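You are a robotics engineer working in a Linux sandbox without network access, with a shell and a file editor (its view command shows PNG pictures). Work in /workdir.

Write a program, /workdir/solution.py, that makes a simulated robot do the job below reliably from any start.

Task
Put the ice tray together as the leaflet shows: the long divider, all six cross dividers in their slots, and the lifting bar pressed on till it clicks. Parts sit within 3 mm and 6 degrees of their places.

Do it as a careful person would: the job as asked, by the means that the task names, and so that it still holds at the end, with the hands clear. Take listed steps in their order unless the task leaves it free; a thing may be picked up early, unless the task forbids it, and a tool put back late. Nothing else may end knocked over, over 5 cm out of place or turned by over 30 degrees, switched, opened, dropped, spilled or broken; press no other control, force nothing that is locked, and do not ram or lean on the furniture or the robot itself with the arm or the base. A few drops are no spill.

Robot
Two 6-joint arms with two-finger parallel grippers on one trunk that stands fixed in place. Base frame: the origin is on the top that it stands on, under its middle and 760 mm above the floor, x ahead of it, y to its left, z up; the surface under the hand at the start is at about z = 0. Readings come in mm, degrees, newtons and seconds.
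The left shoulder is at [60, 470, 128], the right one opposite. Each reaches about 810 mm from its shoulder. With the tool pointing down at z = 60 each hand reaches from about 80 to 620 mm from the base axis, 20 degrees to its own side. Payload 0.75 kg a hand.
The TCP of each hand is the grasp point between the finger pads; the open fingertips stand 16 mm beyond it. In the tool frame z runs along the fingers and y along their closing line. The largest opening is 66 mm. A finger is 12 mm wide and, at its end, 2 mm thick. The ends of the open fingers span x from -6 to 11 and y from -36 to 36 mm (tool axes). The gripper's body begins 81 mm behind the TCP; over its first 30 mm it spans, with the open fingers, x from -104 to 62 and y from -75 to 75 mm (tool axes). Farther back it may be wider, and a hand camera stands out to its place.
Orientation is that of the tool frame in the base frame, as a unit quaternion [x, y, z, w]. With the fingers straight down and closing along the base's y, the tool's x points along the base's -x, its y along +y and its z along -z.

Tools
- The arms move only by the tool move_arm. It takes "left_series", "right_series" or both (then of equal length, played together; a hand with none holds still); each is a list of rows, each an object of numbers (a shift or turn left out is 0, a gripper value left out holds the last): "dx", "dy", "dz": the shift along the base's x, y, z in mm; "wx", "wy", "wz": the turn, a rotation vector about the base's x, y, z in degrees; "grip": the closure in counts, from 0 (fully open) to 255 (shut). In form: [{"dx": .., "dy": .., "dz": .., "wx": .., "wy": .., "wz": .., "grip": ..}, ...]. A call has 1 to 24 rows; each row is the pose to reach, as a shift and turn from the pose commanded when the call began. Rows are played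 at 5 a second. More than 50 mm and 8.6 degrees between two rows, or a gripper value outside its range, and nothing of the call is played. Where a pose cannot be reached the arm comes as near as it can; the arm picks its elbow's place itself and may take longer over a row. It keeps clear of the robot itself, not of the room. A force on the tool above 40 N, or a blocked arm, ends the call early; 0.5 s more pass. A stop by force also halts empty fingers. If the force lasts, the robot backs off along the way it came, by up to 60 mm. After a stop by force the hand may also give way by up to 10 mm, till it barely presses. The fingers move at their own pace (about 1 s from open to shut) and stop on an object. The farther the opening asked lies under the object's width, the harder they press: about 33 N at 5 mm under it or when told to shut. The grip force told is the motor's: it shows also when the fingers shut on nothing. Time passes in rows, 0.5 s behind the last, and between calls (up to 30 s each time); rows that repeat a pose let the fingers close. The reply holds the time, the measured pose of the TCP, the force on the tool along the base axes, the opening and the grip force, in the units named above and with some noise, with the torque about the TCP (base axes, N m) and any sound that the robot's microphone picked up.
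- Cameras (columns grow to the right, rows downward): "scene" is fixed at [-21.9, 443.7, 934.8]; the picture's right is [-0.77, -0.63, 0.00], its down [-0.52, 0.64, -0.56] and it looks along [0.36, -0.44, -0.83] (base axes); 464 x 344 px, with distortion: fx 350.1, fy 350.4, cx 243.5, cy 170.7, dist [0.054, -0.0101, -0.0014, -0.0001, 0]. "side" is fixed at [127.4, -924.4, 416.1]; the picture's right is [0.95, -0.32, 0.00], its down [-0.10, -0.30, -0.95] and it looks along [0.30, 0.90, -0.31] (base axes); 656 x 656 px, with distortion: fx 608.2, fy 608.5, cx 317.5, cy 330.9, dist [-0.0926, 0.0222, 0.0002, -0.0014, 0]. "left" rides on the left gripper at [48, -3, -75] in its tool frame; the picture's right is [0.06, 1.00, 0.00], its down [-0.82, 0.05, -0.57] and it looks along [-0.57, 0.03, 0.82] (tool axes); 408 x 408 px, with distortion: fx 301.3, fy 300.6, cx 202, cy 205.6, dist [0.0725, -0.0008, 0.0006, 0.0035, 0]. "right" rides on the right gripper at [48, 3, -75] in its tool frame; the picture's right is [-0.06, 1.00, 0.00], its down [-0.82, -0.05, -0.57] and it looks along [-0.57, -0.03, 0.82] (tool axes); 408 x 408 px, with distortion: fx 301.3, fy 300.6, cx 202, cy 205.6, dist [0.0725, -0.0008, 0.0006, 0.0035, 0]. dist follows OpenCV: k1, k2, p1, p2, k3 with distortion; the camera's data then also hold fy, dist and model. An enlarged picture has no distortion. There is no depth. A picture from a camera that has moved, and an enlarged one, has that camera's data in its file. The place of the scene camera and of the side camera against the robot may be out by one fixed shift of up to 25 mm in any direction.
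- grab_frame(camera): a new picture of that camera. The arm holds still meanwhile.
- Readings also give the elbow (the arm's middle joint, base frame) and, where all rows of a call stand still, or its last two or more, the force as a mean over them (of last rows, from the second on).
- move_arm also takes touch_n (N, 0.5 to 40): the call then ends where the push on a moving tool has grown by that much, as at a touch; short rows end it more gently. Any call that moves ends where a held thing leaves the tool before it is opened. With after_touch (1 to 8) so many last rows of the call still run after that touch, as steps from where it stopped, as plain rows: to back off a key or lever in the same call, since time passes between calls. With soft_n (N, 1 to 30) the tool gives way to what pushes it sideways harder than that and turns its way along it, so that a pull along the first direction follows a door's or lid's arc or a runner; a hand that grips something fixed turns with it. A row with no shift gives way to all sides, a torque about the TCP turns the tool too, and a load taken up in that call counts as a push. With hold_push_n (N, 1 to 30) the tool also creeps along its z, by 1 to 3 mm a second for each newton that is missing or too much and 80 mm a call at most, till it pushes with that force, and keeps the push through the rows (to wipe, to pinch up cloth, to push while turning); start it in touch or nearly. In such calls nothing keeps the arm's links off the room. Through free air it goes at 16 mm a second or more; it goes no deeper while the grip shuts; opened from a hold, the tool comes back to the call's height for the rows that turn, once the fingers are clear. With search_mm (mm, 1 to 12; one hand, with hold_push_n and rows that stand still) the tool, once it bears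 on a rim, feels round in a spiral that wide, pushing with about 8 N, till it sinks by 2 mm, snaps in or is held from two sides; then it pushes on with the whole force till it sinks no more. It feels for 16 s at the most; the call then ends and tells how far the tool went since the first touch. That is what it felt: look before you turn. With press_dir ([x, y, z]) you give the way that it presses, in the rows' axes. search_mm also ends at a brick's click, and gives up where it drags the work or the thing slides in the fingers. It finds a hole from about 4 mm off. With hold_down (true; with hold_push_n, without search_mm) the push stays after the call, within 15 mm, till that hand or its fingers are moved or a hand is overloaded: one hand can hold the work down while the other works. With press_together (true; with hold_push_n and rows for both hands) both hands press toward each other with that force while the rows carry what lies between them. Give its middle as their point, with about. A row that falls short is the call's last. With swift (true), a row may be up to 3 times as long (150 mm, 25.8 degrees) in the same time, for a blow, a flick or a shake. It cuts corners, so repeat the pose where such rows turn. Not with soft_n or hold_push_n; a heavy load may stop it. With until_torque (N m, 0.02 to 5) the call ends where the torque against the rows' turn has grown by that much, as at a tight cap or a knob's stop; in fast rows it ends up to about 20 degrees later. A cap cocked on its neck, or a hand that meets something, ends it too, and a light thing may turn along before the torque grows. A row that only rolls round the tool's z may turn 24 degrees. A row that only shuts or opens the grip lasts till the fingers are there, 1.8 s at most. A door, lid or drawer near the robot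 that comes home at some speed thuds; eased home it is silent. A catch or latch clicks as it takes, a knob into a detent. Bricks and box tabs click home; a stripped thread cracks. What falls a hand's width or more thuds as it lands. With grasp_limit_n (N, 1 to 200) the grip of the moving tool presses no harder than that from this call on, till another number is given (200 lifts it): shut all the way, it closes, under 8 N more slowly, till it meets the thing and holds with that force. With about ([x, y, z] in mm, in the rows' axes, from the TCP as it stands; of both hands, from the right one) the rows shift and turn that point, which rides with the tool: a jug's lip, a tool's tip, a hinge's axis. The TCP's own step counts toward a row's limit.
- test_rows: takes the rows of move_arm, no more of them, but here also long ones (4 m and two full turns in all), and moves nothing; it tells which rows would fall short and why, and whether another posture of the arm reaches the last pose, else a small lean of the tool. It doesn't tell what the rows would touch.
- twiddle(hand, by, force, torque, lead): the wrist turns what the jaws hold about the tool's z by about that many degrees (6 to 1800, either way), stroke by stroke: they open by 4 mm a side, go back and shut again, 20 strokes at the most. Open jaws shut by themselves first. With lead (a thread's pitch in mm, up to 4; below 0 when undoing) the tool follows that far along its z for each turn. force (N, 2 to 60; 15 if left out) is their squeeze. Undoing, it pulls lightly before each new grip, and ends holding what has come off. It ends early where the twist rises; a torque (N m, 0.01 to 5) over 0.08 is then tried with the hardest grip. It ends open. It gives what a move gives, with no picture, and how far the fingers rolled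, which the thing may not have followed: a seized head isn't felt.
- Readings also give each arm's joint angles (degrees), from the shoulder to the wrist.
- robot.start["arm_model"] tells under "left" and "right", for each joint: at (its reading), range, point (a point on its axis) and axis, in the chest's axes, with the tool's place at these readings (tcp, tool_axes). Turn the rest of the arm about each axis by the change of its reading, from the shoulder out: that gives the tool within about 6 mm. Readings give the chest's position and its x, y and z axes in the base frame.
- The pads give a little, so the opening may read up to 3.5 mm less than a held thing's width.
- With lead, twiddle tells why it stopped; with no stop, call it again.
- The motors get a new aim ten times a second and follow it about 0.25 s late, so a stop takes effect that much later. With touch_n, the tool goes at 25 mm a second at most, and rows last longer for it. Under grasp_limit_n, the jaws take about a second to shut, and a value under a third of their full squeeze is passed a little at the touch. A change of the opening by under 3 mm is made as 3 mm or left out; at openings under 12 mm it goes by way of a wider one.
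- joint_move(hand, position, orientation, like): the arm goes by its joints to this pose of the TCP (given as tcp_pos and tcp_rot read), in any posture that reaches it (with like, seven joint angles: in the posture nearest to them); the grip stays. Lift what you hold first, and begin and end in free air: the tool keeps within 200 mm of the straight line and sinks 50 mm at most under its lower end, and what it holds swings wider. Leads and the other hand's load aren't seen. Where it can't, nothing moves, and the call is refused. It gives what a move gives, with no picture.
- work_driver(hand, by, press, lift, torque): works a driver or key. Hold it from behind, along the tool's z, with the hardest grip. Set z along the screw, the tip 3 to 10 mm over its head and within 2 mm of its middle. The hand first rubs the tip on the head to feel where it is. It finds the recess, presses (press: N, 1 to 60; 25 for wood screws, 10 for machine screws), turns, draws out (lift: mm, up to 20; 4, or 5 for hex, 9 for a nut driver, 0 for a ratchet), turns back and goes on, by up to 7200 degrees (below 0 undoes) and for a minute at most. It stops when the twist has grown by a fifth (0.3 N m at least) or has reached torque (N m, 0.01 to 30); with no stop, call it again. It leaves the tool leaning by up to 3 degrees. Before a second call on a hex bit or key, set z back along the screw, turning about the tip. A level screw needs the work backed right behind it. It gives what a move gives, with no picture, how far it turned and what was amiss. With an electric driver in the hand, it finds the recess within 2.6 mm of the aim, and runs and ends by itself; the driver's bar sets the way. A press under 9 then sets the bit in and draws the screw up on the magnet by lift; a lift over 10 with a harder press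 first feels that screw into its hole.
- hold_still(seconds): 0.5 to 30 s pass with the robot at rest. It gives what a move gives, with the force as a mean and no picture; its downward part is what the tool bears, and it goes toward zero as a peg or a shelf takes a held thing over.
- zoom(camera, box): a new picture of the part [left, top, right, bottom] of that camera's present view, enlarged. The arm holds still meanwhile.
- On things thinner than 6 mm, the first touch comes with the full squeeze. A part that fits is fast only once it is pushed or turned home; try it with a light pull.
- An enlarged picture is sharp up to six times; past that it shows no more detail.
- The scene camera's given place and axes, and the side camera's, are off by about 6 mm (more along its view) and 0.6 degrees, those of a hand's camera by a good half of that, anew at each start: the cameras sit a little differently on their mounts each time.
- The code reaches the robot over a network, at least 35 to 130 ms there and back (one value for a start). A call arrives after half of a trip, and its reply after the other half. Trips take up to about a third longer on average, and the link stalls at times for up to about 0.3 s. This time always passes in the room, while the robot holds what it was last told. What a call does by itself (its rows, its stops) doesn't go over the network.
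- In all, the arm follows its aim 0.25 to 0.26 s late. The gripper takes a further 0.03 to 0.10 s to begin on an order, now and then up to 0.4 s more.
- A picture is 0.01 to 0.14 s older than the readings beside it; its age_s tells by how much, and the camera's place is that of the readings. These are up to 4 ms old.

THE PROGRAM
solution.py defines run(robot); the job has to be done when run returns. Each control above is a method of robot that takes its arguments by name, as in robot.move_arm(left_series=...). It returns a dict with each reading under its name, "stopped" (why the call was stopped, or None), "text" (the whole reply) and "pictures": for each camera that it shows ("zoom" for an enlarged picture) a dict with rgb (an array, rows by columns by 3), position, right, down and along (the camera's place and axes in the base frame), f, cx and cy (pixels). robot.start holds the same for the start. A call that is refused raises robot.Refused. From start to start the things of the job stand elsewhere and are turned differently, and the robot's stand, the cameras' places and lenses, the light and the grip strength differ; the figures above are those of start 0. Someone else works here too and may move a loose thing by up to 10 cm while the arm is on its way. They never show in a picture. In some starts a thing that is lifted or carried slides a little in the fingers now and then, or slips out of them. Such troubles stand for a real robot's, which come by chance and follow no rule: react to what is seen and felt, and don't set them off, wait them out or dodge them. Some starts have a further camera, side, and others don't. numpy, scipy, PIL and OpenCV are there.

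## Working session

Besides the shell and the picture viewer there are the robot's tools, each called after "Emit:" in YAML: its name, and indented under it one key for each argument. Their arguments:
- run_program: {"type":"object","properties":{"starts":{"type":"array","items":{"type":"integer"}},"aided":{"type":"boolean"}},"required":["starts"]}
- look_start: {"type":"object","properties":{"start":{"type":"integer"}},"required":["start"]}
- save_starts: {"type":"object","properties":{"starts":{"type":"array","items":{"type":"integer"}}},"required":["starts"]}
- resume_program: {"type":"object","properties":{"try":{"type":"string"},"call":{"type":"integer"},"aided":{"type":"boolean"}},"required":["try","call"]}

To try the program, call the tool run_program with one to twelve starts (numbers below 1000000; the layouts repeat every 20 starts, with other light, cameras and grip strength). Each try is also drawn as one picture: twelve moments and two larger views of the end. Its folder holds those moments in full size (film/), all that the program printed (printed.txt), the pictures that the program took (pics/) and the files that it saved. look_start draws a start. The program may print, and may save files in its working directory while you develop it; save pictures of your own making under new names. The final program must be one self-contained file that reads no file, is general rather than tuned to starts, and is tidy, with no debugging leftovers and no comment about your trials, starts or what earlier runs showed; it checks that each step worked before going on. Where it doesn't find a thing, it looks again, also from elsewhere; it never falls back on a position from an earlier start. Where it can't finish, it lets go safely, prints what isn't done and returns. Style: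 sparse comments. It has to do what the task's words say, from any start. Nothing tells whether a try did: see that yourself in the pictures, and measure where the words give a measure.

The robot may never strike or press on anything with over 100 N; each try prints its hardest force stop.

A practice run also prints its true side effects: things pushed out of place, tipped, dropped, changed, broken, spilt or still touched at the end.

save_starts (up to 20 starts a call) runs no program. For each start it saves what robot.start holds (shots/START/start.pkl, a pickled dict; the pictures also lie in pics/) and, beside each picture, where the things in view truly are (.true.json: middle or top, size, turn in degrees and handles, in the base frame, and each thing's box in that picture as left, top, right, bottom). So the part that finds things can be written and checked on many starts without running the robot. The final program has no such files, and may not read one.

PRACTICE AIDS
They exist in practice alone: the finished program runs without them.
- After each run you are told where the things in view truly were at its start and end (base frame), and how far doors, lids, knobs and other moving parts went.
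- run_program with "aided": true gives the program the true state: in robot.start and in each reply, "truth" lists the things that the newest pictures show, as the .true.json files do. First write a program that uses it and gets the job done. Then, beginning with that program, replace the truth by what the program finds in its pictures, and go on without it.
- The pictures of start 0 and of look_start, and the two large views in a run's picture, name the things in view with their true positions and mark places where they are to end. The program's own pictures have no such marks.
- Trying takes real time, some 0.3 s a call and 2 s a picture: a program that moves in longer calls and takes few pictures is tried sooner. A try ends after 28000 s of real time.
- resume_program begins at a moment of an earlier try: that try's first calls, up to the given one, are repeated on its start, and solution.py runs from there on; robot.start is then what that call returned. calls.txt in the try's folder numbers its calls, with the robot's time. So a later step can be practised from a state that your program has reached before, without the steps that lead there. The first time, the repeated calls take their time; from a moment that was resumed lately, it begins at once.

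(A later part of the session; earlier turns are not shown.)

Emit:
run_program:
  starts: [82,83,84,85,86,87,88,89,90,91]

```text
start 82: the program ran to its end; ended at 740 s after 491 calls; force stops 0; side effects: none; picture: runs/034_start82/film.png
truly, at the start (base frame, mm): ice tray middle [309.0, -7.0, 18.0], turned -106.0 degrees; long divider middle [338.0, -310.0, 31.0], turned -90.0 degrees; cross divider middle [308.0, 355.0, 34.0], turned 0.0 degrees; cross divider middle [308.0, 317.0, 34.0], turned 0.0 degrees; cross divider middle [308.0, 279.0, 34.0], turned 0.0 degrees; cross divider middle [308.0, 241.0, 34.0], turned 0.0 degrees; cross divider middle [308.0, 203.0, 34.0], turned 0.0 degrees; cross divider middle [308.0, 165.0, 34.0], turned 0.0 degrees; lifting bar middle [226.0, -276.0, 12.0], turned -110.0 degrees; divider rack middle [308.0, 260.0, 11.0], turned -90.0 degrees; coffee mill crank middle [650.0, -14.0, 237.0], turned to 0.0 degrees (shut 0.0, open 360.0); drying board middle [308.0, -310.0, 11.0], turned -90.0 degrees; nutcracker lever middle [667.0, 412.0, 200.0], turned to 100.0 degrees (shut 0.0, open 100.0); nutcracker middle [527.0, 412.0, 29.0], turned -90.0 degrees
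truly, at the end (base frame, mm): ice tray middle [301.0, -4.0, 18.0], turned -98.0 degrees; long divider middle [301.0, -4.0, 25.0], turned -98.0 degrees; cross divider middle [314.0, 80.0, 28.0], turned 172.0 degrees; cross divider middle [309.0, 47.0, 28.0], turned 172.0 degrees; cross divider middle [304.0, 13.0, 28.0], turned -8.0 degrees; cross divider middle [299.0, -21.0, 28.0], turned 172.0 degrees; cross divider middle [294.0, -54.0, 28.0], turned -8.0 degrees; cross divider middle [289.0, -88.0, 28.0], turned -9.0 degrees; lifting bar middle [301.0, -4.0, 50.0], turned -98.0 degrees; divider rack middle [308.0, 259.0, 11.0], turned -90.0 degrees; drying board middle [307.0, -310.0, 11.0], turned -90.0 degrees
truly, parts that move: coffee mill crank turns from 0 (shut) to 360 (open) degrees: 0 at the start, 0 to 0 on the way, 0 at the end; nutcracker lever turns from 0 (shut) to 100 (open) degrees: 100 at the start, 100 to 100 on the way, 100 at the end
Trying again: the left arm was stopped (stopped in row 4 (left hand): the held thing left the tool; the commanded pose is now the measured one).
The ice tray is assembled.

start 83: the program ran to its end; ended at 638 s after 436 calls; force stops 0; side effects: none; picture: runs/034_start83/film.png
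truly, at the start (base frame, mm): ice tray middle [341.0, -41.0, 18.0], turned 3.0 degrees; long divider middle [333.0, -313.0, 31.0], turned -88.0 degrees; cross divider middle [306.0, 335.0, 34.0], turned 2.0 degrees; cross divider middle [307.0, 297.0, 34.0], turned 2.0 degrees; cross divider middle [309.0, 259.0, 34.0], turned 2.0 degrees; cross divider middle [310.0, 222.0, 34.0], turned 2.0 degrees; cross divider middle [311.0, 184.0, 34.0], turned 2.0 degrees; cross divider middle [312.0, 146.0, 34.0], turned 2.0 degrees; lifting bar middle [231.0, -361.0, 12.0], turned 92.0 degrees; divider rack middle [309.0, 240.0, 11.0], turned -88.0 degrees; coffee mill crank middle [650.0, -14.0, 237.0], turned to 0.0 degrees (shut 0.0, open 360.0); drying board middle [303.0, -314.0, 11.0], turned -88.0 degrees; ice tray leaflet middle [646.0, -271.0, 133.0], turned -85.0 degrees; nutcracker lever middle [667.0, 412.0, 200.0], turned to 100.0 degrees (shut 0.0, open 100.0); nutcracker middle [527.0, 412.0, 29.0], turned -90.0 degrees
truly, at the end (base frame, mm): ice tray middle [341.0, -34.0, 18.0], turned 3.0 degrees; long divider middle [341.0, -34.0, 25.0], turned -177.0 degrees; cross divider middle [426.0, -29.0, 28.0], turned 93.0 degrees; cross divider middle [392.0, -31.0, 28.0], turned 93.0 degrees; cross divider middle [358.0, -33.0, 28.0], turned -86.0 degrees; cross divider middle [324.0, -35.0, 28.0], turned -87.0 degrees; cross divider middle [290.0, -37.0, 28.0], turned -86.0 degrees; cross divider middle [256.0, -39.0, 28.0], turned -86.0 degrees; lifting bar middle [341.0, -34.0, 50.0], turned -177.0 degrees; drying board middle [303.0, -314.0, 11.0], turned -88.0 degrees; divider rack middle [309.0, 241.0, 11.0], turned -88.0 degrees; folded white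 t-shirt middle [271.0, -370.0, -174.0], turned -89.0 degrees
truly, parts that move: coffee mill crank turns from 0 (shut) to 360 (open) degrees: 0 at the start, 0 to 0 on the way, 0 at the end; nutcracker lever turns from 0 (shut) to 100 (open) degrees: 100 at the start, 100 to 100 on the way, 100 at the end
The ice tray is assembled.

start 84: the program ran to its end; ended at 825 s after 472 calls; force stops 0; side effects: none; picture: runs/034_start84/film.png
truly, at the start (base frame, mm): ice tray middle [331.0, -7.0, 18.0], turned -59.0 degrees; long divider middle [330.0, -294.0, 31.0], turned -89.0 degrees; cross divider middle [308.0, 355.0, 34.0], turned 0.0 degrees; cross divider middle [308.0, 317.0, 34.0], turned 0.0 degrees; cross divider middle [308.0, 279.0, 34.0], turned 0.0 degrees; cross divider middle [308.0, 241.0, 34.0], turned 0.0 degrees; cross divider middle [308.0, 203.0, 34.0], turned 0.0 degrees; cross divider middle [308.0, 165.0, 34.0], turned 0.0 degrees; lifting bar middle [270.0, -295.0, 34.0], turned -89.0 degrees; divider rack middle [308.0, 260.0, 11.0], turned -90.0 degrees; drying board middle [300.0, -294.0, 11.0], turned -89.0 degrees; coffee mill crank middle [650.0, -14.0, 237.0], turned to 0.0 degrees (shut 0.0, open 360.0); ice tray leaflet middle [634.0, -233.0, 133.0], turned -97.0 degrees; nutcracker lever middle [667.0, 412.0, 200.0], turned to 100.0 degrees (shut 0.0, open 100.0); nutcracker middle [527.0, 412.0, 29.0], turned -90.0 degrees; crisper box middle [475.0, 556.0, 86.0], turned -90.0 degrees
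truly, at the end (base frame, mm): ice tray middle [330.0, -8.0, 18.0], turned -58.0 degrees; long divider middle [329.0, -8.0, 25.0], turned -58.0 degrees; cross divider middle [284.0, 64.0, 28.0], turned 32.0 degrees; cross divider middle [302.0, 35.0, 28.0], turned 32.0 degrees; cross divider middle [321.0, 7.0, 28.0], turned -148.0 degrees; cross divider middle [339.0, -22.0, 28.0], turned -148.0 degrees; cross divider middle [357.0, -51.0, 28.0], turned -148.0 degrees; cross divider middle [375.0, -80.0, 28.0], turned -148.0 degrees; lifting bar middle [329.0, -8.0, 50.0], turned -58.0 degrees; divider rack middle [308.0, 259.0, 11.0], turned -90.0 degrees; drying board middle [301.0, -294.0, 11.0], turned -89.0 degrees; nutcracker lever middle [667.0, 412.0, 200.0], turned to 100.0 degrees (shut 0.0, open 100.0); nutcracker middle [527.0, 412.0, 29.0], turned -90.0 degrees; coffee mill crank middle [650.0, -14.0, 237.0], turned to 0.0 degrees (shut 0.0, open 360.0); crisper box middle [475.0, 556.0, 86.0], turned -90.0 degrees; ice tray leaflet middle [634.0, -233.0, 133.0], turned -97.0 degrees
truly, parts that move: coffee mill crank turns from 0 (shut) to 360 (open) degrees: 0 at the start, 0 to 0 on the way, 0 at the end; nutcracker lever turns from 0 (shut) to 100 (open) degrees: 100 at the start, 100 to 100 on the way, 100 at the end
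The ice tray is assembled.

start 85: the program ran to its end; ended at 696 s after 486 calls; force stops 0; side effects: none; picture: runs/034_start85/film.png
truly, at the start (base frame, mm): ice tray middle [339.0, -9.0, 18.0], turned -135.0 degrees; long divider middle [338.0, -310.0, 31.0], turned -90.0 degrees; cross divider middle [308.0, 355.0, 34.0], turned 0.0 degrees; cross divider middle [308.0, 317.0, 34.0], turned 0.0 degrees; cross divider middle [308.0, 279.0, 34.0], turned 0.0 degrees; cross divider middle [308.0, 241.0, 34.0], turned 0.0 degrees; cross divider middle [308.0, 203.0, 34.0], turned 0.0 degrees; cross divider middle [308.0, 165.0, 34.0], turned 0.0 degrees; lifting bar middle [278.0, -310.0, 34.0], turned -90.0 degrees; divider rack middle [308.0, 260.0, 11.0], turned -90.0 degrees; coffee mill crank middle [650.0, -14.0, 237.0], turned to 0.0 degrees (shut 0.0, open 360.0); drying board middle [308.0, -310.0, 11.0], turned -90.0 degrees; nutcracker lever middle [667.0, 412.0, 200.0], turned to 100.0 degrees (shut 0.0, open 100.0)
truly, at the end (base frame, mm): ice tray middle [332.0, -7.0, 18.0], turned -134.0 degrees; long divider middle [332.0, -7.0, 25.0], turned -134.0 degrees; cross divider middle [391.0, 54.0, 28.0], turned 136.0 degrees; cross divider middle [368.0, 30.0, 28.0], turned 136.0 degrees; cross divider middle [344.0, 5.0, 28.0], turned -44.0 degrees; cross divider middle [321.0, -20.0, 28.0], turned -44.0 degrees; cross divider middle [297.0, -44.0, 28.0], turned -44.0 degrees; cross divider middle [274.0, -69.0, 28.0], turned -44.0 degrees; lifting bar middle [332.0, -7.0, 50.0], turned 46.0 degrees; divider rack middle [308.0, 260.0, 11.0], turned -90.0 degrees; drying board middle [308.0, -310.0, 11.0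], turned -90.0 degrees; ice tray leaflet middle [631.0, -353.0, 133.0], turned -87.0 degrees; nutcracker middle [527.0, 412.0, 29.0], turned -90.0 degrees; nutcracker lever middle [667.0, 412.0, 200.0], turned to 100.0 degrees (shut 0.0, open 100.0); coffee mill crank middle [650.0, -14.0, 237.0], turned to 0.0 degrees (shut 0.0, open 360.0); crisper box middle [475.0, 556.0, 86.0], turned -90.0 degrees
truly, parts that move: coffee mill crank turns from 0 (shut) to 360 (open) degrees: 0 at the start, 0 to 0 on the way, 0 at the end; nutcracker lever turns from 0 (shut) to 100 (open) degrees: 100 at the start, 100 to 100 on the way, 100 at the end
Trying again: the right arm was stopped (stopped in row 4 (right hand): the held thing left the tool; the commanded pose is now the measured one).
The ice tray is assembled.

start 86: the program ran to its end; ended at 616 s after 432 calls; force stops 0; side effects: none; picture: runs/034_start86/film.png
truly, at the start (base frame, mm): ice tray middle [342.0, 77.0, 18.0], turned 161.0 degrees; long divider middle [338.0, -260.0, 31.0], turned -90.0 degrees; cross divider middle [308.0, 405.0, 34.0], turned 0.0 degrees; cross divider middle [308.0, 367.0, 34.0], turned 0.0 degrees; cross divider middle [308.0, 329.0, 34.0], turned 0.0 degrees; cross divider middle [308.0, 291.0, 34.0], turned 0.0 degrees; cross divider middle [308.0, 253.0, 34.0], turned 0.0 degrees; cross divider middle [308.0, 215.0, 34.0], turned 0.0 degrees; lifting bar middle [278.0, -260.0, 34.0], turned -90.0 degrees; drying board middle [308.0, -260.0, 11.0], turned -90.0 degrees; divider rack middle [308.0, 310.0, 11.0], turned -90.0 degrees; coffee mill crank middle [650.0, 36.0, 237.0], turned to 0.0 degrees (shut 0.0, open 360.0); crisper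 box middle [475.0, 606.0, 86.0], turned -90.0 degrees; nutcracker lever middle [667.0, 462.0, 200.0], turned to 100.0 degrees (shut 0.0, open 100.0); ice tray leaflet middle [656.0, -204.0, 133.0], turned -87.0 degrees; nutcracker middle [527.0, 462.0, 29.0], turned -90.0 degrees
truly, at the end (base frame, mm): ice tray middle [344.0, 76.0, 18.0], turned 159.0 degrees; long divider middle [344.0, 76.0, 25.0], turned -21.0 degrees; cross divider middle [265.0, 106.0, 28.0], turned 69.0 degrees; cross divider middle [297.0, 94.0, 28.0], turned 69.0 degrees; cross divider middle [329.0, 82.0, 28.0], turned 69.0 degrees; cross divider middle [360.0, 70.0, 28.0], turned 69.0 degrees; cross divider middle [392.0, 58.0, 28.0], turned -111.0 degrees; cross divider middle [424.0, 47.0, 28.0], turned -111.0 degrees; lifting bar middle [344.0, 76.0, 50.0], turned -21.0 degrees; divider rack middle [308.0, 312.0, 11.0], turned -90.0 degrees; drying board middle [308.0, -260.0, 11.0], turned -90.0 degrees; ice tray leaflet middle [656.0, -204.0, 133.0], turned -87.0 degrees; coffee mill crank middle [650.0, 36.0, 237.0], turned to 0.0 degrees (shut 0.0, open 360.0); crisper box middle [475.0, 606.0, 86.0], turned -90.0 degrees; nutcracker middle [527.0, 462.0, 29.0], turned -90.0 degrees; nutcracker lever middle [667.0, 462.0, 200.0], turned to 100.0 degrees (shut 0.0, open 100.0)
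truly, parts that move: coffee mill crank turns from 0 (shut) to 360 (open) degrees: 0 at the start, 0 to 0 on the way, 0 at the end; nutcracker lever turns from 0 (shut) to 100 (open) degrees: 100 at the start, 100 to 100 on the way, 100 at the end
The ice tray is assembled.

start 87: the program ran to its end; ended at 787 s after 459 calls; force stops 0; side effects: none; picture: runs/034_start87/film.png
truly, at the start (base frame, mm): ice tray middle [341.0, -30.0, 18.0], turned -37.0 degrees; long divider middle [330.0, -294.0, 31.0], turned -90.0 degrees; cross divider middle [283.0, 320.0, 34.0], turned 4.0 degrees; cross divider middle [286.0, 282.0, 34.0], turned 4.0 degrees; cross divider middle [289.0, 244.0, 34.0], turned 4.0 degrees; cross divider middle [292.0, 207.0, 34.0], turned 4.0 degrees; cross divider middle [295.0, 169.0, 34.0], turned 4.0 degrees; cross divider middle [298.0, 131.0, 34.0], turned 4.0 degrees; lifting bar middle [270.0, -294.0, 34.0], turned -90.0 degrees; divider rack middle [290.0, 225.0, 11.0], turned -86.0 degrees; coffee mill crank middle [650.0, -14.0, 237.0], turned to 0.0 degrees (shut 0.0, open 360.0); drying board middle [300.0, -294.0, 11.0], turned -90.0 degrees; nutcracker middle [527.0, 412.0, 29.0], turned -90.0 degrees; nutcracker lever middle [667.0, 412.0, 200.0], turned to 100.0 degrees (shut 0.0, open 100.0); crisper box middle [475.0, 556.0, 86.0], turned -90.0 degrees; ice tray leaflet middle [634.0, -318.0, 133.0], turned -82.0 degrees
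truly, at the end (base frame, mm): ice tray middle [344.0, -33.0, 18.0], turned -35.0 degrees; long divider middle [345.0, -33.0, 25.0], turned -35.0 degrees; cross divider middle [275.0, 16.0, 28.0], turned 55.0 degrees; cross divider middle [303.0, -4.0, 28.0], turned 55.0 degrees; cross divider middle [331.0, -23.0, 28.0], turned -125.0 degrees; cross divider middle [359.0, -43.0, 28.0], turned -125.0 degrees; cross divider middle [387.0, -63.0, 28.0], turned -125.0 degrees; cross divider middle [414.0, -82.0, 28.0], turned -125.0 degrees; lifting bar middle [345.0, -33.0, 50.0], turned -35.0 degrees; divider rack middle [290.0, 226.0, 11.0], turned -86.0 degrees; drying board middle [300.0, -294.0, 11.0], turned -90.0 degrees; ice tray leaflet middle [634.0, -318.0, 133.0], turned -82.0 degrees; coffee mill crank middle [650.0, -14.0, 237.0], turned to 0.0 degrees (shut 0.0, open 360.0); nutcracker middle [527.0, 412.0, 29.0], turned -90.0 degrees; crisper box middle [475.0, 556.0, 86.0], turned -90.0 degrees; nutcracker lever middle [667.0, 412.0, 200.0], turned to 100.0 degrees (shut 0.0, open 100.0)
truly, parts that move: coffee mill crank turns from 0 (shut) to 360 (open) degrees: 0 at the start, 0 to 0 on the way, 0 at the end; nutcracker lever turns from 0 (shut) to 100 (open) degrees: 100 at the start, 100 to 100 on the way, 100 at the end
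Trying again: the lifting bar caught on its way in.
The ice tray is assembled.

start 88: the program ran to its end; ended at 678 s after 412 calls; force stops 0; side effects: none; picture: runs/034_start88/film.png
truly, at the start (base frame, mm): ice tray middle [338.0, -49.0, 18.0], turned 149.0 degrees; long divider middle [330.0, -324.0, 31.0], turned -93.0 degrees; cross divider middle [302.0, 345.0, 34.0], turned 2.0 degrees; cross divider middle [303.0, 307.0, 34.0], turned 2.0 degrees; cross divider middle [305.0, 269.0, 34.0], turned 2.0 degrees; cross divider middle [307.0, 231.0, 34.0], turned 2.0 degrees; cross divider middle [308.0, 193.0, 34.0], turned 2.0 degrees; cross divider middle [310.0, 155.0, 34.0], turned 2.0 degrees; lifting bar middle [270.0, -320.0, 34.0], turned -93.0 degrees; divider rack middle [306.0, 250.0, 11.0], turned -88.0 degrees; drying board middle [300.0, -322.0, 11.0], turned -93.0 degrees; coffee mill crank middle [650.0, -14.0, 237.0], turned to 0.0 degrees (shut 0.0, open 360.0); nutcracker lever middle [667.0, 412.0, 200.0], turned to 100.0 degrees (shut 0.0, open 100.0); nutcracker middle [527.0, 412.0, 29.0], turned -90.0 degrees; ice tray leaflet middle [639.0, -283.0, 133.0], turned -96.0 degrees
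truly, at the end (base frame, mm): ice tray middle [360.0, -49.0, 18.0], turned 151.0 degrees; long divider middle [360.0, -50.0, 25.0], turned -29.0 degrees; cross divider middle [434.0, -91.0, 28.0], turned 61.0 degrees; cross divider middle [404.0, -74.0, 28.0], turned 61.0 degrees; cross divider middle [375.0, -58.0, 28.0], turned -119.0 degrees; cross divider middle [345.0, -41.0, 28.0], turned -119.0 degrees; cross divider middle [315.0, -24.0, 28.0], turned -119.0 degrees; cross divider middle [286.0, -8.0, 28.0], turned -119.0 degrees; lifting bar middle [360.0, -50.0, 50.0], turned 151.0 degrees; divider rack middle [306.0, 251.0, 11.0], turned -87.0 degrees; drying board middle [301.0, -322.0, 11.0], turned -93.0 degrees; ice tray leaflet middle [639.0, -283.0, 133.0], turned -96.0 degrees; coffee mill crank middle [650.0, -14.0, 237.0], turned to 0.0 degrees (shut 0.0, open 360.0); nutcracker middle [527.0, 412.0, 29.0], turned -90.0 degrees
truly, parts that move: coffee mill crank turns from 0 (shut) to 360 (open) degrees: 0 at the start, 0 to 0 on the way, 0 at the end; nutcracker lever turns from 0 (shut) to 100 (open) degrees: 100 at the start, 100 to 100 on the way, 100 at the end
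The ice tray is assembled.

start 89: the program ran to its end; ended at 643 s after 426 calls; force stops 0; side effects: none; picture: runs/034_start89/film.png
truly, at the start (base frame, mm): ice tray middle [258.0, -20.0, 18.0], turned -90.0 degrees; long divider middle [276.0, -311.0, 31.0], turned -86.0 degrees; cross divider middle [258.0, 345.0, 34.0], turned 1.0 degrees; cross divider middle [259.0, 307.0, 34.0], turned 1.0 degrees; cross divider middle [259.0, 269.0, 34.0], turned 1.0 degrees; cross divider middle [260.0, 231.0, 34.0], turned 1.0 degrees; cross divider middle [260.0, 193.0, 34.0], turned 1.0 degrees; cross divider middle [261.0, 155.0, 34.0], turned 1.0 degrees; lifting bar middle [316.0, -328.0, 13.0], turned 94.0 degrees; coffee mill crank middle [600.0, -14.0, 237.0], turned to 0.0 degrees (shut 0.0, open 360.0); divider rack middle [259.0, 250.0, 11.0], turned -89.0 degrees; drying board middle [246.0, -313.0, 11.0], turned -86.0 degrees; ice tray leaflet middle [599.0, -308.0, 133.0], turned -86.0 degrees; nutcracker lever middle [617.0, 412.0, 200.0], turned to 100.0 degrees (shut 0.0, open 100.0); nutcracker middle [477.0, 412.0, 29.0], turned -90.0 degrees
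truly, at the end (base frame, mm): ice tray middle [248.0, -17.0, 18.0], turned -89.0 degrees; long divider middle [248.0, -17.0, 25.0], turned -89.0 degrees; cross divider middle [246.0, 68.0, 28.0], turned -179.0 degrees; cross divider middle [247.0, 34.0, 28.0], turned -179.0 degrees; cross divider middle [248.0, 0.0, 28.0], turned -179.0 degrees; cross divider middle [248.0, -34.0, 28.0], turned -179.0 degrees; cross divider middle [248.0, -68.0, 28.0], turned 1.0 degrees; cross divider middle [249.0, -102.0, 28.0], turned 1.0 degrees; lifting bar middle [248.0, -17.0, 50.0], turned -89.0 degrees; divider rack middle [259.0, 250.0, 11.0], turned -89.0 degrees; drying board middle [246.0, -313.0, 11.0], turned -87.0 degrees
truly, parts that move: coffee mill crank turns from 0 (shut) to 360 (open) degrees: 0 at the start, 0 to 0 on the way, 0 at the end; nutcracker lever turns from 0 (shut) to 100 (open) degrees: 100 at the start, 100 to 100 on the way, 100 at the end
The ice tray is assembled.

start 90: the program ran to its end; ended at 710 s after 509 calls; force stops 0; side effects: none; picture: runs/034_start90/film.png
truly, at the start (base frame, mm): ice tray middle [350.0, -46.0, 18.0], turned -25.0 degrees; long divider middle [333.0, -359.0, 31.0], turned -90.0 degrees; cross divider middle [296.0, 336.0, 34.0], turned 1.0 degrees; cross divider middle [297.0, 298.0, 34.0], turned 1.0 degrees; cross divider middle [297.0, 260.0, 34.0], turned 1.0 degrees; cross divider middle [298.0, 222.0, 34.0], turned 1.0 degrees; cross divider middle [299.0, 184.0, 34.0], turned 1.0 degrees; cross divider middle [299.0, 146.0, 34.0], turned 1.0 degrees; lifting bar middle [306.0, -348.0, 22.0], turned -89.0 degrees; divider rack middle [298.0, 241.0, 11.0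], turned -89.0 degrees; coffee mill crank middle [650.0, -14.0, 237.0], turned to 0.0 degrees (shut 0.0, open 360.0); drying board middle [302.0, -359.0, 11.0], turned -90.0 degrees; ice tray leaflet middle [619.0, -335.0, 133.0], turned -95.0 degrees; nutcracker middle [527.0, 412.0, 29.0], turned -90.0 degrees; nutcracker lever middle [667.0, 412.0, 200.0], turned to 100.0 degrees (shut 0.0, open 100.0)
truly, at the end (base frame, mm): ice tray middle [346.0, -49.0, 18.0], turned -25.0 degrees; long divider middle [346.0, -50.0, 25.0], turned 155.0 degrees; cross divider middle [423.0, -86.0, 28.0], turned 65.0 degrees; cross divider middle [392.0, -71.0, 28.0], turned 65.0 degrees; cross divider middle [361.0, -57.0, 28.0], turned -115.0 degrees; cross divider middle [330.0, -42.0, 28.0], turned -115.0 degrees; cross divider middle [300.0, -28.0, 28.0], turned -115.0 degrees; cross divider middle [269.0, -13.0, 28.0], turned -115.0 degrees; lifting bar middle [346.0, -50.0, 50.0], turned -25.0 degrees; divider rack middle [298.0, 239.0, 11.0], turned -89.0 degrees; drying board middle [303.0, -359.0, 11.0], turned -90.0 degrees; ice tray leaflet middle [619.0, -335.0, 133.0], turned -95.0 degrees; coffee mill crank middle [650.0, -14.0, 237.0], turned to 0.0 degrees (shut 0.0, open 360.0); folded white t-shirt middle [271.0, -370.0, -174.0], turned -89.0 degrees; nutcracker middle [527.0, 412.0, 29.0], turned -90.0 degrees
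truly, parts that move: coffee mill crank turns from 0 (shut) to 360 (open) degrees: 0 at the start, 0 to 0 on the way, 0 at the end; nutcracker lever turns from 0 (shut) to 100 (open) degrees: 100 at the start, 100 to 100 on the way, 100 at the end
The ice tray is assembled.

start 91: the program ran to its end; ended at 642 s after 434 calls; force stops 0; side effects: none; picture: runs/034_start91/film.png
truly, at the start (base frame, mm): ice tray middle [327.0, 18.0, 18.0], turned -23.0 degrees; long divider middle [328.0, -332.0, 31.0], turned -90.0 degrees; cross divider middle [293.0, 350.0, 34.0], turned 2.0 degrees; cross divider middle [295.0, 312.0, 34.0], turned 2.0 degrees; cross divider middle [296.0, 275.0, 34.0], turned 2.0 degrees; cross divider middle [297.0, 237.0, 34.0], turned 2.0 degrees; cross divider middle [298.0, 199.0, 34.0], turned 2.0 degrees; cross divider middle [299.0, 161.0, 34.0], turned 2.0 degrees; lifting bar middle [282.0, -388.0, 28.0], turned -95.0 degrees; coffee mill crank middle [650.0, -14.0, 237.0], turned to 0.0 degrees (shut 0.0, open 360.0); drying board middle [298.0, -332.0, 11.0], turned -90.0 degrees; divider rack middle [296.0, 256.0, 11.0], turned -88.0 degrees; nutcracker lever middle [667.0, 412.0, 200.0], turned to 100.0 degrees (shut 0.0, open 100.0); ice tray leaflet middle [648.0, -358.0, 133.0], turned -91.0 degrees; crisper box middle [475.0, 556.0, 86.0], turned -90.0 degrees; nutcracker middle [527.0, 412.0, 29.0], turned -90.0 degrees
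truly, at the end (base frame, mm): ice tray middle [331.0, 10.0, 18.0], turned -23.0 degrees; long divider middle [331.0, 11.0, 25.0], turned -23.0 degrees; cross divider middle [253.0, 43.0, 28.0], turned 67.0 degrees; cross divider middle [284.0, 30.0, 28.0], turned 67.0 degrees; cross divider middle [315.0, 17.0, 28.0], turned 67.0 degrees; cross divider middle [347.0, 4.0, 28.0], turned -113.0 degrees; cross divider middle [378.0, -9.0, 28.0], turned -113.0 degrees; cross divider middle [410.0, -22.0, 28.0], turned -113.0 degrees; lifting bar middle [331.0, 11.0, 50.0], turned -23.0 degrees; divider rack middle [296.0, 255.0, 11.0], turned -88.0 degrees; drying board middle [298.0, -332.0, 11.0], turned -90.0 degrees; ice tray leaflet middle [648.0, -358.0, 133.0], turned -91.0 degrees; coffee mill crank middle [650.0, -14.0, 237.0], turned to 0.0 degrees (shut 0.0, open 360.0); crisper box middle [475.0, 556.0, 86.0], turned -90.0 degrees; nutcracker middle [527.0, 412.0, 29.0], turned -90.0 degrees
truly, parts that move: coffee mill crank turns from 0 (shut) to 360 (open) degrees: 0 at the start, 0 to 0 on the way, 0 at the end; nutcracker lever turns from 0 (shut) to 100 (open) degrees: 100 at the start, 100 to 100 on the way, 100 at the end
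The ice tray is assembled.
```

```bash
cd /workdir; for s in 034_start82 034_start85 033_start80; do echo == $s; grep -v '^\[.*\] m[0-9]' runs/$s/log.txt | grep -m1 -B6 -A16 'TROUBLE.*held thing' | grep -v 'seated\|STOPPED\|> withdraw\|> recover\|> find' | cut -c1-170; done; echo == 87;  grep -v '^\[.*\] m[0-9]' runs/034_start87/log.txt | grep -m1 -B8 -A12 'TROUBLE' | cut -c1-150; for s in 82 83 84 85 86 87 88 89 90 91; do echo $s $(grep -c '] inspect' runs/034_start$s/log.txt) $(grep 'cpu' runs/034_start$s/log.txt); done
```

```text
== 034_start82
[192 265.0] > pick cross divider 3
[192 265.0] grasp (-9.8, 'left', 0, False, array([16. , -0. , 41.7])) (-9.3, 'left', 0, False, array([-16. ,   0. ,  41.7])) (-6.8, 'left', 3, False, array([-22.4,   0. ,
[202 280.5] at grasp [ 0.2 -1.   0.4  0.  -0.  -0.2]
[204 282.7] gap 2.0 3.0 33.7
[206 285.8] TROUBLE the left arm was stopped (stopped in row 4 (left hand): the held thing left the tool; the commanded pose is now the measured one)
[214 299.8] > locate cross divider 3
[221 314.8] inspect [0.9, 0.89, 0.87, 0.79, 0.89, 0.89, 0.79] (array([308.9, 237.2,   9.4]), array([-0.1,  0.1, 10. ]))
[221 314.8] > pick cross divider 3
[221 314.8] grasp (-9.3, 'left', 0, False, array([-16. ,   0. ,  41.7])) (-9.0, 'left', 0, False, array([16. , -0. , 41.7])) (-6.8, 'left', 3, False, array([-22.4,   0. ,
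[235 340.4] at grasp [ 0.3  0.4 -0.4  0.3 -0.4  0.1]
[237 342.5] gap 2.0 3.0 32.3
[240 345.4] in hand [ 0.8 -0.   1.6 -0.  -0.1  0.1]
[240 345.4] > insert cross divider 3
[244 352.1] error [-0.5  1.8 54.2 -0.2  1.9  0.4] [-0.4 -0.   0.2 -0.1  2.3  0.2]
[249 356.6] error [-0.2  0.5 41.5  0.1  0.1  0.2] [-0.5  0.1  0.3  0.1  2.3  0.3]
[253 364.9] error [-0.4  0.4 21.6 -0.  -0.2  0.2] [-0.4 -0.   0.4 -0.   2.2  0.2]
[256 368.7] error [-0.   0.4  0.1  0.4  0.3  0.2] [-0.7  0.1  0.7  0.3  2.3  0.1]
[256 368.7] > release cross divider 3
== 034_start85
[330 461.6] inspect [0.81, 0.77, 0.55, 0.51, 0.45, 0.44, 0.8, 0.82, 0.46] (array([ 280.2, -311.9,   14.5]), array([-0.1, -0.1, 10. ]))
[330 461.6] > pick lifting bar
[330 461.6] grasp (-7.3, 'right', 0, False, array([ 3.2,  0. , 35. ])) (-6.7, 'right', 0, False, array([-3.2,  0. , 35. ])) (-4.3, 'right', 3, False, array([ 3.2,  0. , 3
[340 483.5] at grasp [-0.6 -0.6 -1.1 -3.   0.5 -0.2]
[342 485.4] gap 10.9 12.0 28.6
[344 488.4] TROUBLE the right arm was stopped (stopped in row 4 (right hand): the held thing left the tool; the commanded pose is now the measured one)
[352 499.1] > locate lifting bar
[360 513.6] inspect [0.24, 0.94, 0.47, 0.94, 0.7] (array([ 290.1, -307.2,   16.6]), array([10. , -0.2, -0.1]))
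[360 513.6] > pick lifting bar
[360 513.6] grasp (-2.7, 'right', 7, False, array([81.2, 13. ,  5. ])) (-2.3, 'right', 7, False, array([74.8, 13. ,  5. ])) (-1.8, 'right', 8, False, array([103.2,  13. ,
[374 537.6] at grasp [-0.5 -1.2  0.3 -0.1  0.   0. ]
[376 539.6] gap 9.2 10 29.3
[379 542.4] in hand [-0.1  1.6 -0.3  0.2 -0.1  0.4]
[379 542.4] > hand_over lifting bar
[381 547.2] in hand [ 0.2  1.7 -0.4  1.3 -0.1  0.6]
[403 572.3] at grasp [ 0.9  0.4  1.1 -0.   0.2 -0.2]
[405 574.3] gap 10.9 12.0 28.3
[410 583.7] in hand [ 1.2 -1.1  1.8 -1.7  0.5 -0.3]
[410 583.7] > insert lifting bar
== 033_start80
[ 45  88.8] behind [-0.4 -1.1  0. ] [-1.2  5.1 -0.7]
[ 51  96.4] > pick long divider
[ 51  96.4] grasp (-9.7, 'right', 0, False, array([-3.2,  0. , 33. ])) (-9.4, 'right', 0, False, array([ 3.2,  0. , 33. ])) (-6.7, 'right', 3, False, array([-3.2,  0. , 3
[ 65 115.9] at grasp [ 0.4  0.4 -0.2  0.4  0.1 -0.1]
[ 67 117.8] gap 2.2 3.0 32.8
[ 69 120.7] TROUBLE the right arm was stopped (stopped in row 4 (right hand): the held thing left the tool; the commanded pose is now the measured one)
[ 77 131.6] > locate long divider
[ 85 144.7] inspect [0.91, 0.92, 0.79, 0.53, 0.67, 0.62, 0.53] (array([ 335.1, -299.3,   11.8]), array([-1.2, -0.1,  9.9]))
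[ 85 144.7] > pick long divider
[ 85 144.7] grasp (-9.4, 'right', 0, False, array([ 3.2,  0. , 33. ])) (-8.9, 'right', 0, False, array([-3.2,  0. , 33. ])) (-6.4, 'right', 3, False, array([ 3.2,  0. , 3
[ 96 171.0] at grasp [ 0.2  1.1 -0.1  6.6 -0.4  0.2]
[ 98 172.9] gap 1.9 3.0 32.6
[101 175.7] in hand [-1.7  0.   2.4 -0.   0.8 -0.1]
[101 175.7] > insert long divider
[101 175.7] INJECT drop at [252.1  20.7 121.6]
[102 181.9] TROUBLE the right arm was stopped (injected drop)
== 87
[352 571.8] grasp (-7.8, 'right', 0, False, array([ 3.2,  0. , 35. ])) (-7.2, 'right', 0, False, array([-3.2,  0. , 35. ])) (-4.8, 'right', 3, False, 
[362 594.4] at grasp [-0.  -1.6 -0.8 -1.4  1.6 -0.3]
[364 596.9] gap 10.8 12.0 32.9
[367 599.8] in hand [ 0.3  0.4 -0.   0.8 -0.3 -0.5]
[367 599.8] > insert lifting bar
[373 607.9] error [-2.   0.3 41.9  0.3  0.7  0.2] [ 1.1  0.4 -0.5  1.1 -0.3 -0.5]
[380 618.4] error [-0.7  0.5 26.2  0.2  0.2  0.3] [ 0.8  0.4 -0.9  1.2 -0.3 -0.4]
[383 628.9] error [ 5.  -4.3 19.4 -0.2  0.2 -0.6] [-0.8  0.4  2.6  1.4 -0.6 -0.4]
[383 628.9] TROUBLE the lifting bar caught on its way in
[383 628.9] > withdraw
[386 644.3] > recover lifting bar 
[387 644.3] > insert lifting bar
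[393 650.0] error [ 1.7 -0.2 42.  -0.3 -0.  -0.5] [-0.7  0.3  2.9  1.3 -0.5 -0.3]
[401 661.0] error [-1.2 -1.7 25.2 -0.1 -0.2  0.4] [-0.9  0.4  3.   1.3 -0.6 -0.3]
[407 671.2] error [ 1.   1.2 26.8 -0.2  0.2 -0.2] [-0.8  0.3  2.8  1.2 -0.5 -0.2]
[412 679.8] error [-1.6 -1.3 26.2  0.  -0.1  0.3] [-0.9  0.4  3.2  1.2 -0.7 -0.3]
[415 689.9] error [-0.9 -0.8 11.7 -0.1  0.1  0.3] [-1.3  0.4  3.3  1.3 -0.6 -0.3]
[418 700.9] error [-0.3  0.4  1.2 -0.1 -0.1  0.1] [-1.3  0.4  3.6  1.2 -0.9 -0.3]
[421 708.5] error [-0.2  0.2  1.1 -0.3 -0.2 -0. ] [-1.   0.4  3.3  1.3 -1.1 -0.3]
[421 708.5] > press right
[422 715.1] FORCE right [ 0.2 -3.9 17.3] [228.6   9.6  65.7]
82 3 [491 740.0] cpu 171.909832985
83 2 [436 638.0] cpu 145.727093687
84 11 [472 824.8] cpu 282.587913929
85 3 [486 695.6] cpu 166.758465414
86 2 [432 615.7] cpu 159.014531091
87 5 [459 787.2] cpu 239.470461852
88 2 [412 677.8] cpu 198.864223282
89 2 [426 642.8] cpu 153.199198933
90 2 [509 710.1] cpu 168.047695084
91 2 [434 642.0] cpu 173.978204909
```

```bash
cd /workdir; grep '^\[3[345][0-9] ' runs/033_start79/log.txt | grep ' m[0-9]' | grep -v 'tray\|rack' | cut -c1-150 | head -14
```

```text
[336 606.3] m230 L cross di q=0.89 d=[ 4.7  1.4 -1.4  0.2 -0.1 -1. ] s=[2.2 2.3 0.4 3.4 0.4 1.9] t=0.2
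[339 616.5] m233 L cross di q=0.82 d=[ 0.4  0.6 -0.3  0.2  0.2 -0.4] s=[1.6 1.6 0.2 0.2 0.2 1.6] t=0.5
[344 625.7] m234 R cross di q=0.44 d=[ 0.6 18.3 -0.9  5.6 -1.5  0.7] s=[5.  4.2 4.4 0.6 0.8 0.7] t=0.4
[344 625.7] m235 R cross di Wq=0.59 d=[ -7.5  19.4 -13.1   5.6  -0.4   0.7] s=[5.  4.2 4.4 0.6 0.8 0.7] t=0.5
[351 636.4] m237 L cross di q=0.85 d=[ 0.1  0.1 -0.2  0.2  0.2  0. ] s=[1.6 1.6 0.2 0.2 0.2 1.6] t=0.6
[354 641.7] m238 R cross di q=0.43 d=[ 1.6 18.4 -2.9  5.9 -1.8  0.5] s=[5.1 4.2 4.5 0.6 0.8 0.7] t=0.4
[354 641.7] m239 R cross di Wq=0.55 d=[ -4.9  19.4 -11.7   6.1   1.5   0.7] s=[5.1 4.2 4.5 0.6 0.8 0.7] t=0.5
```

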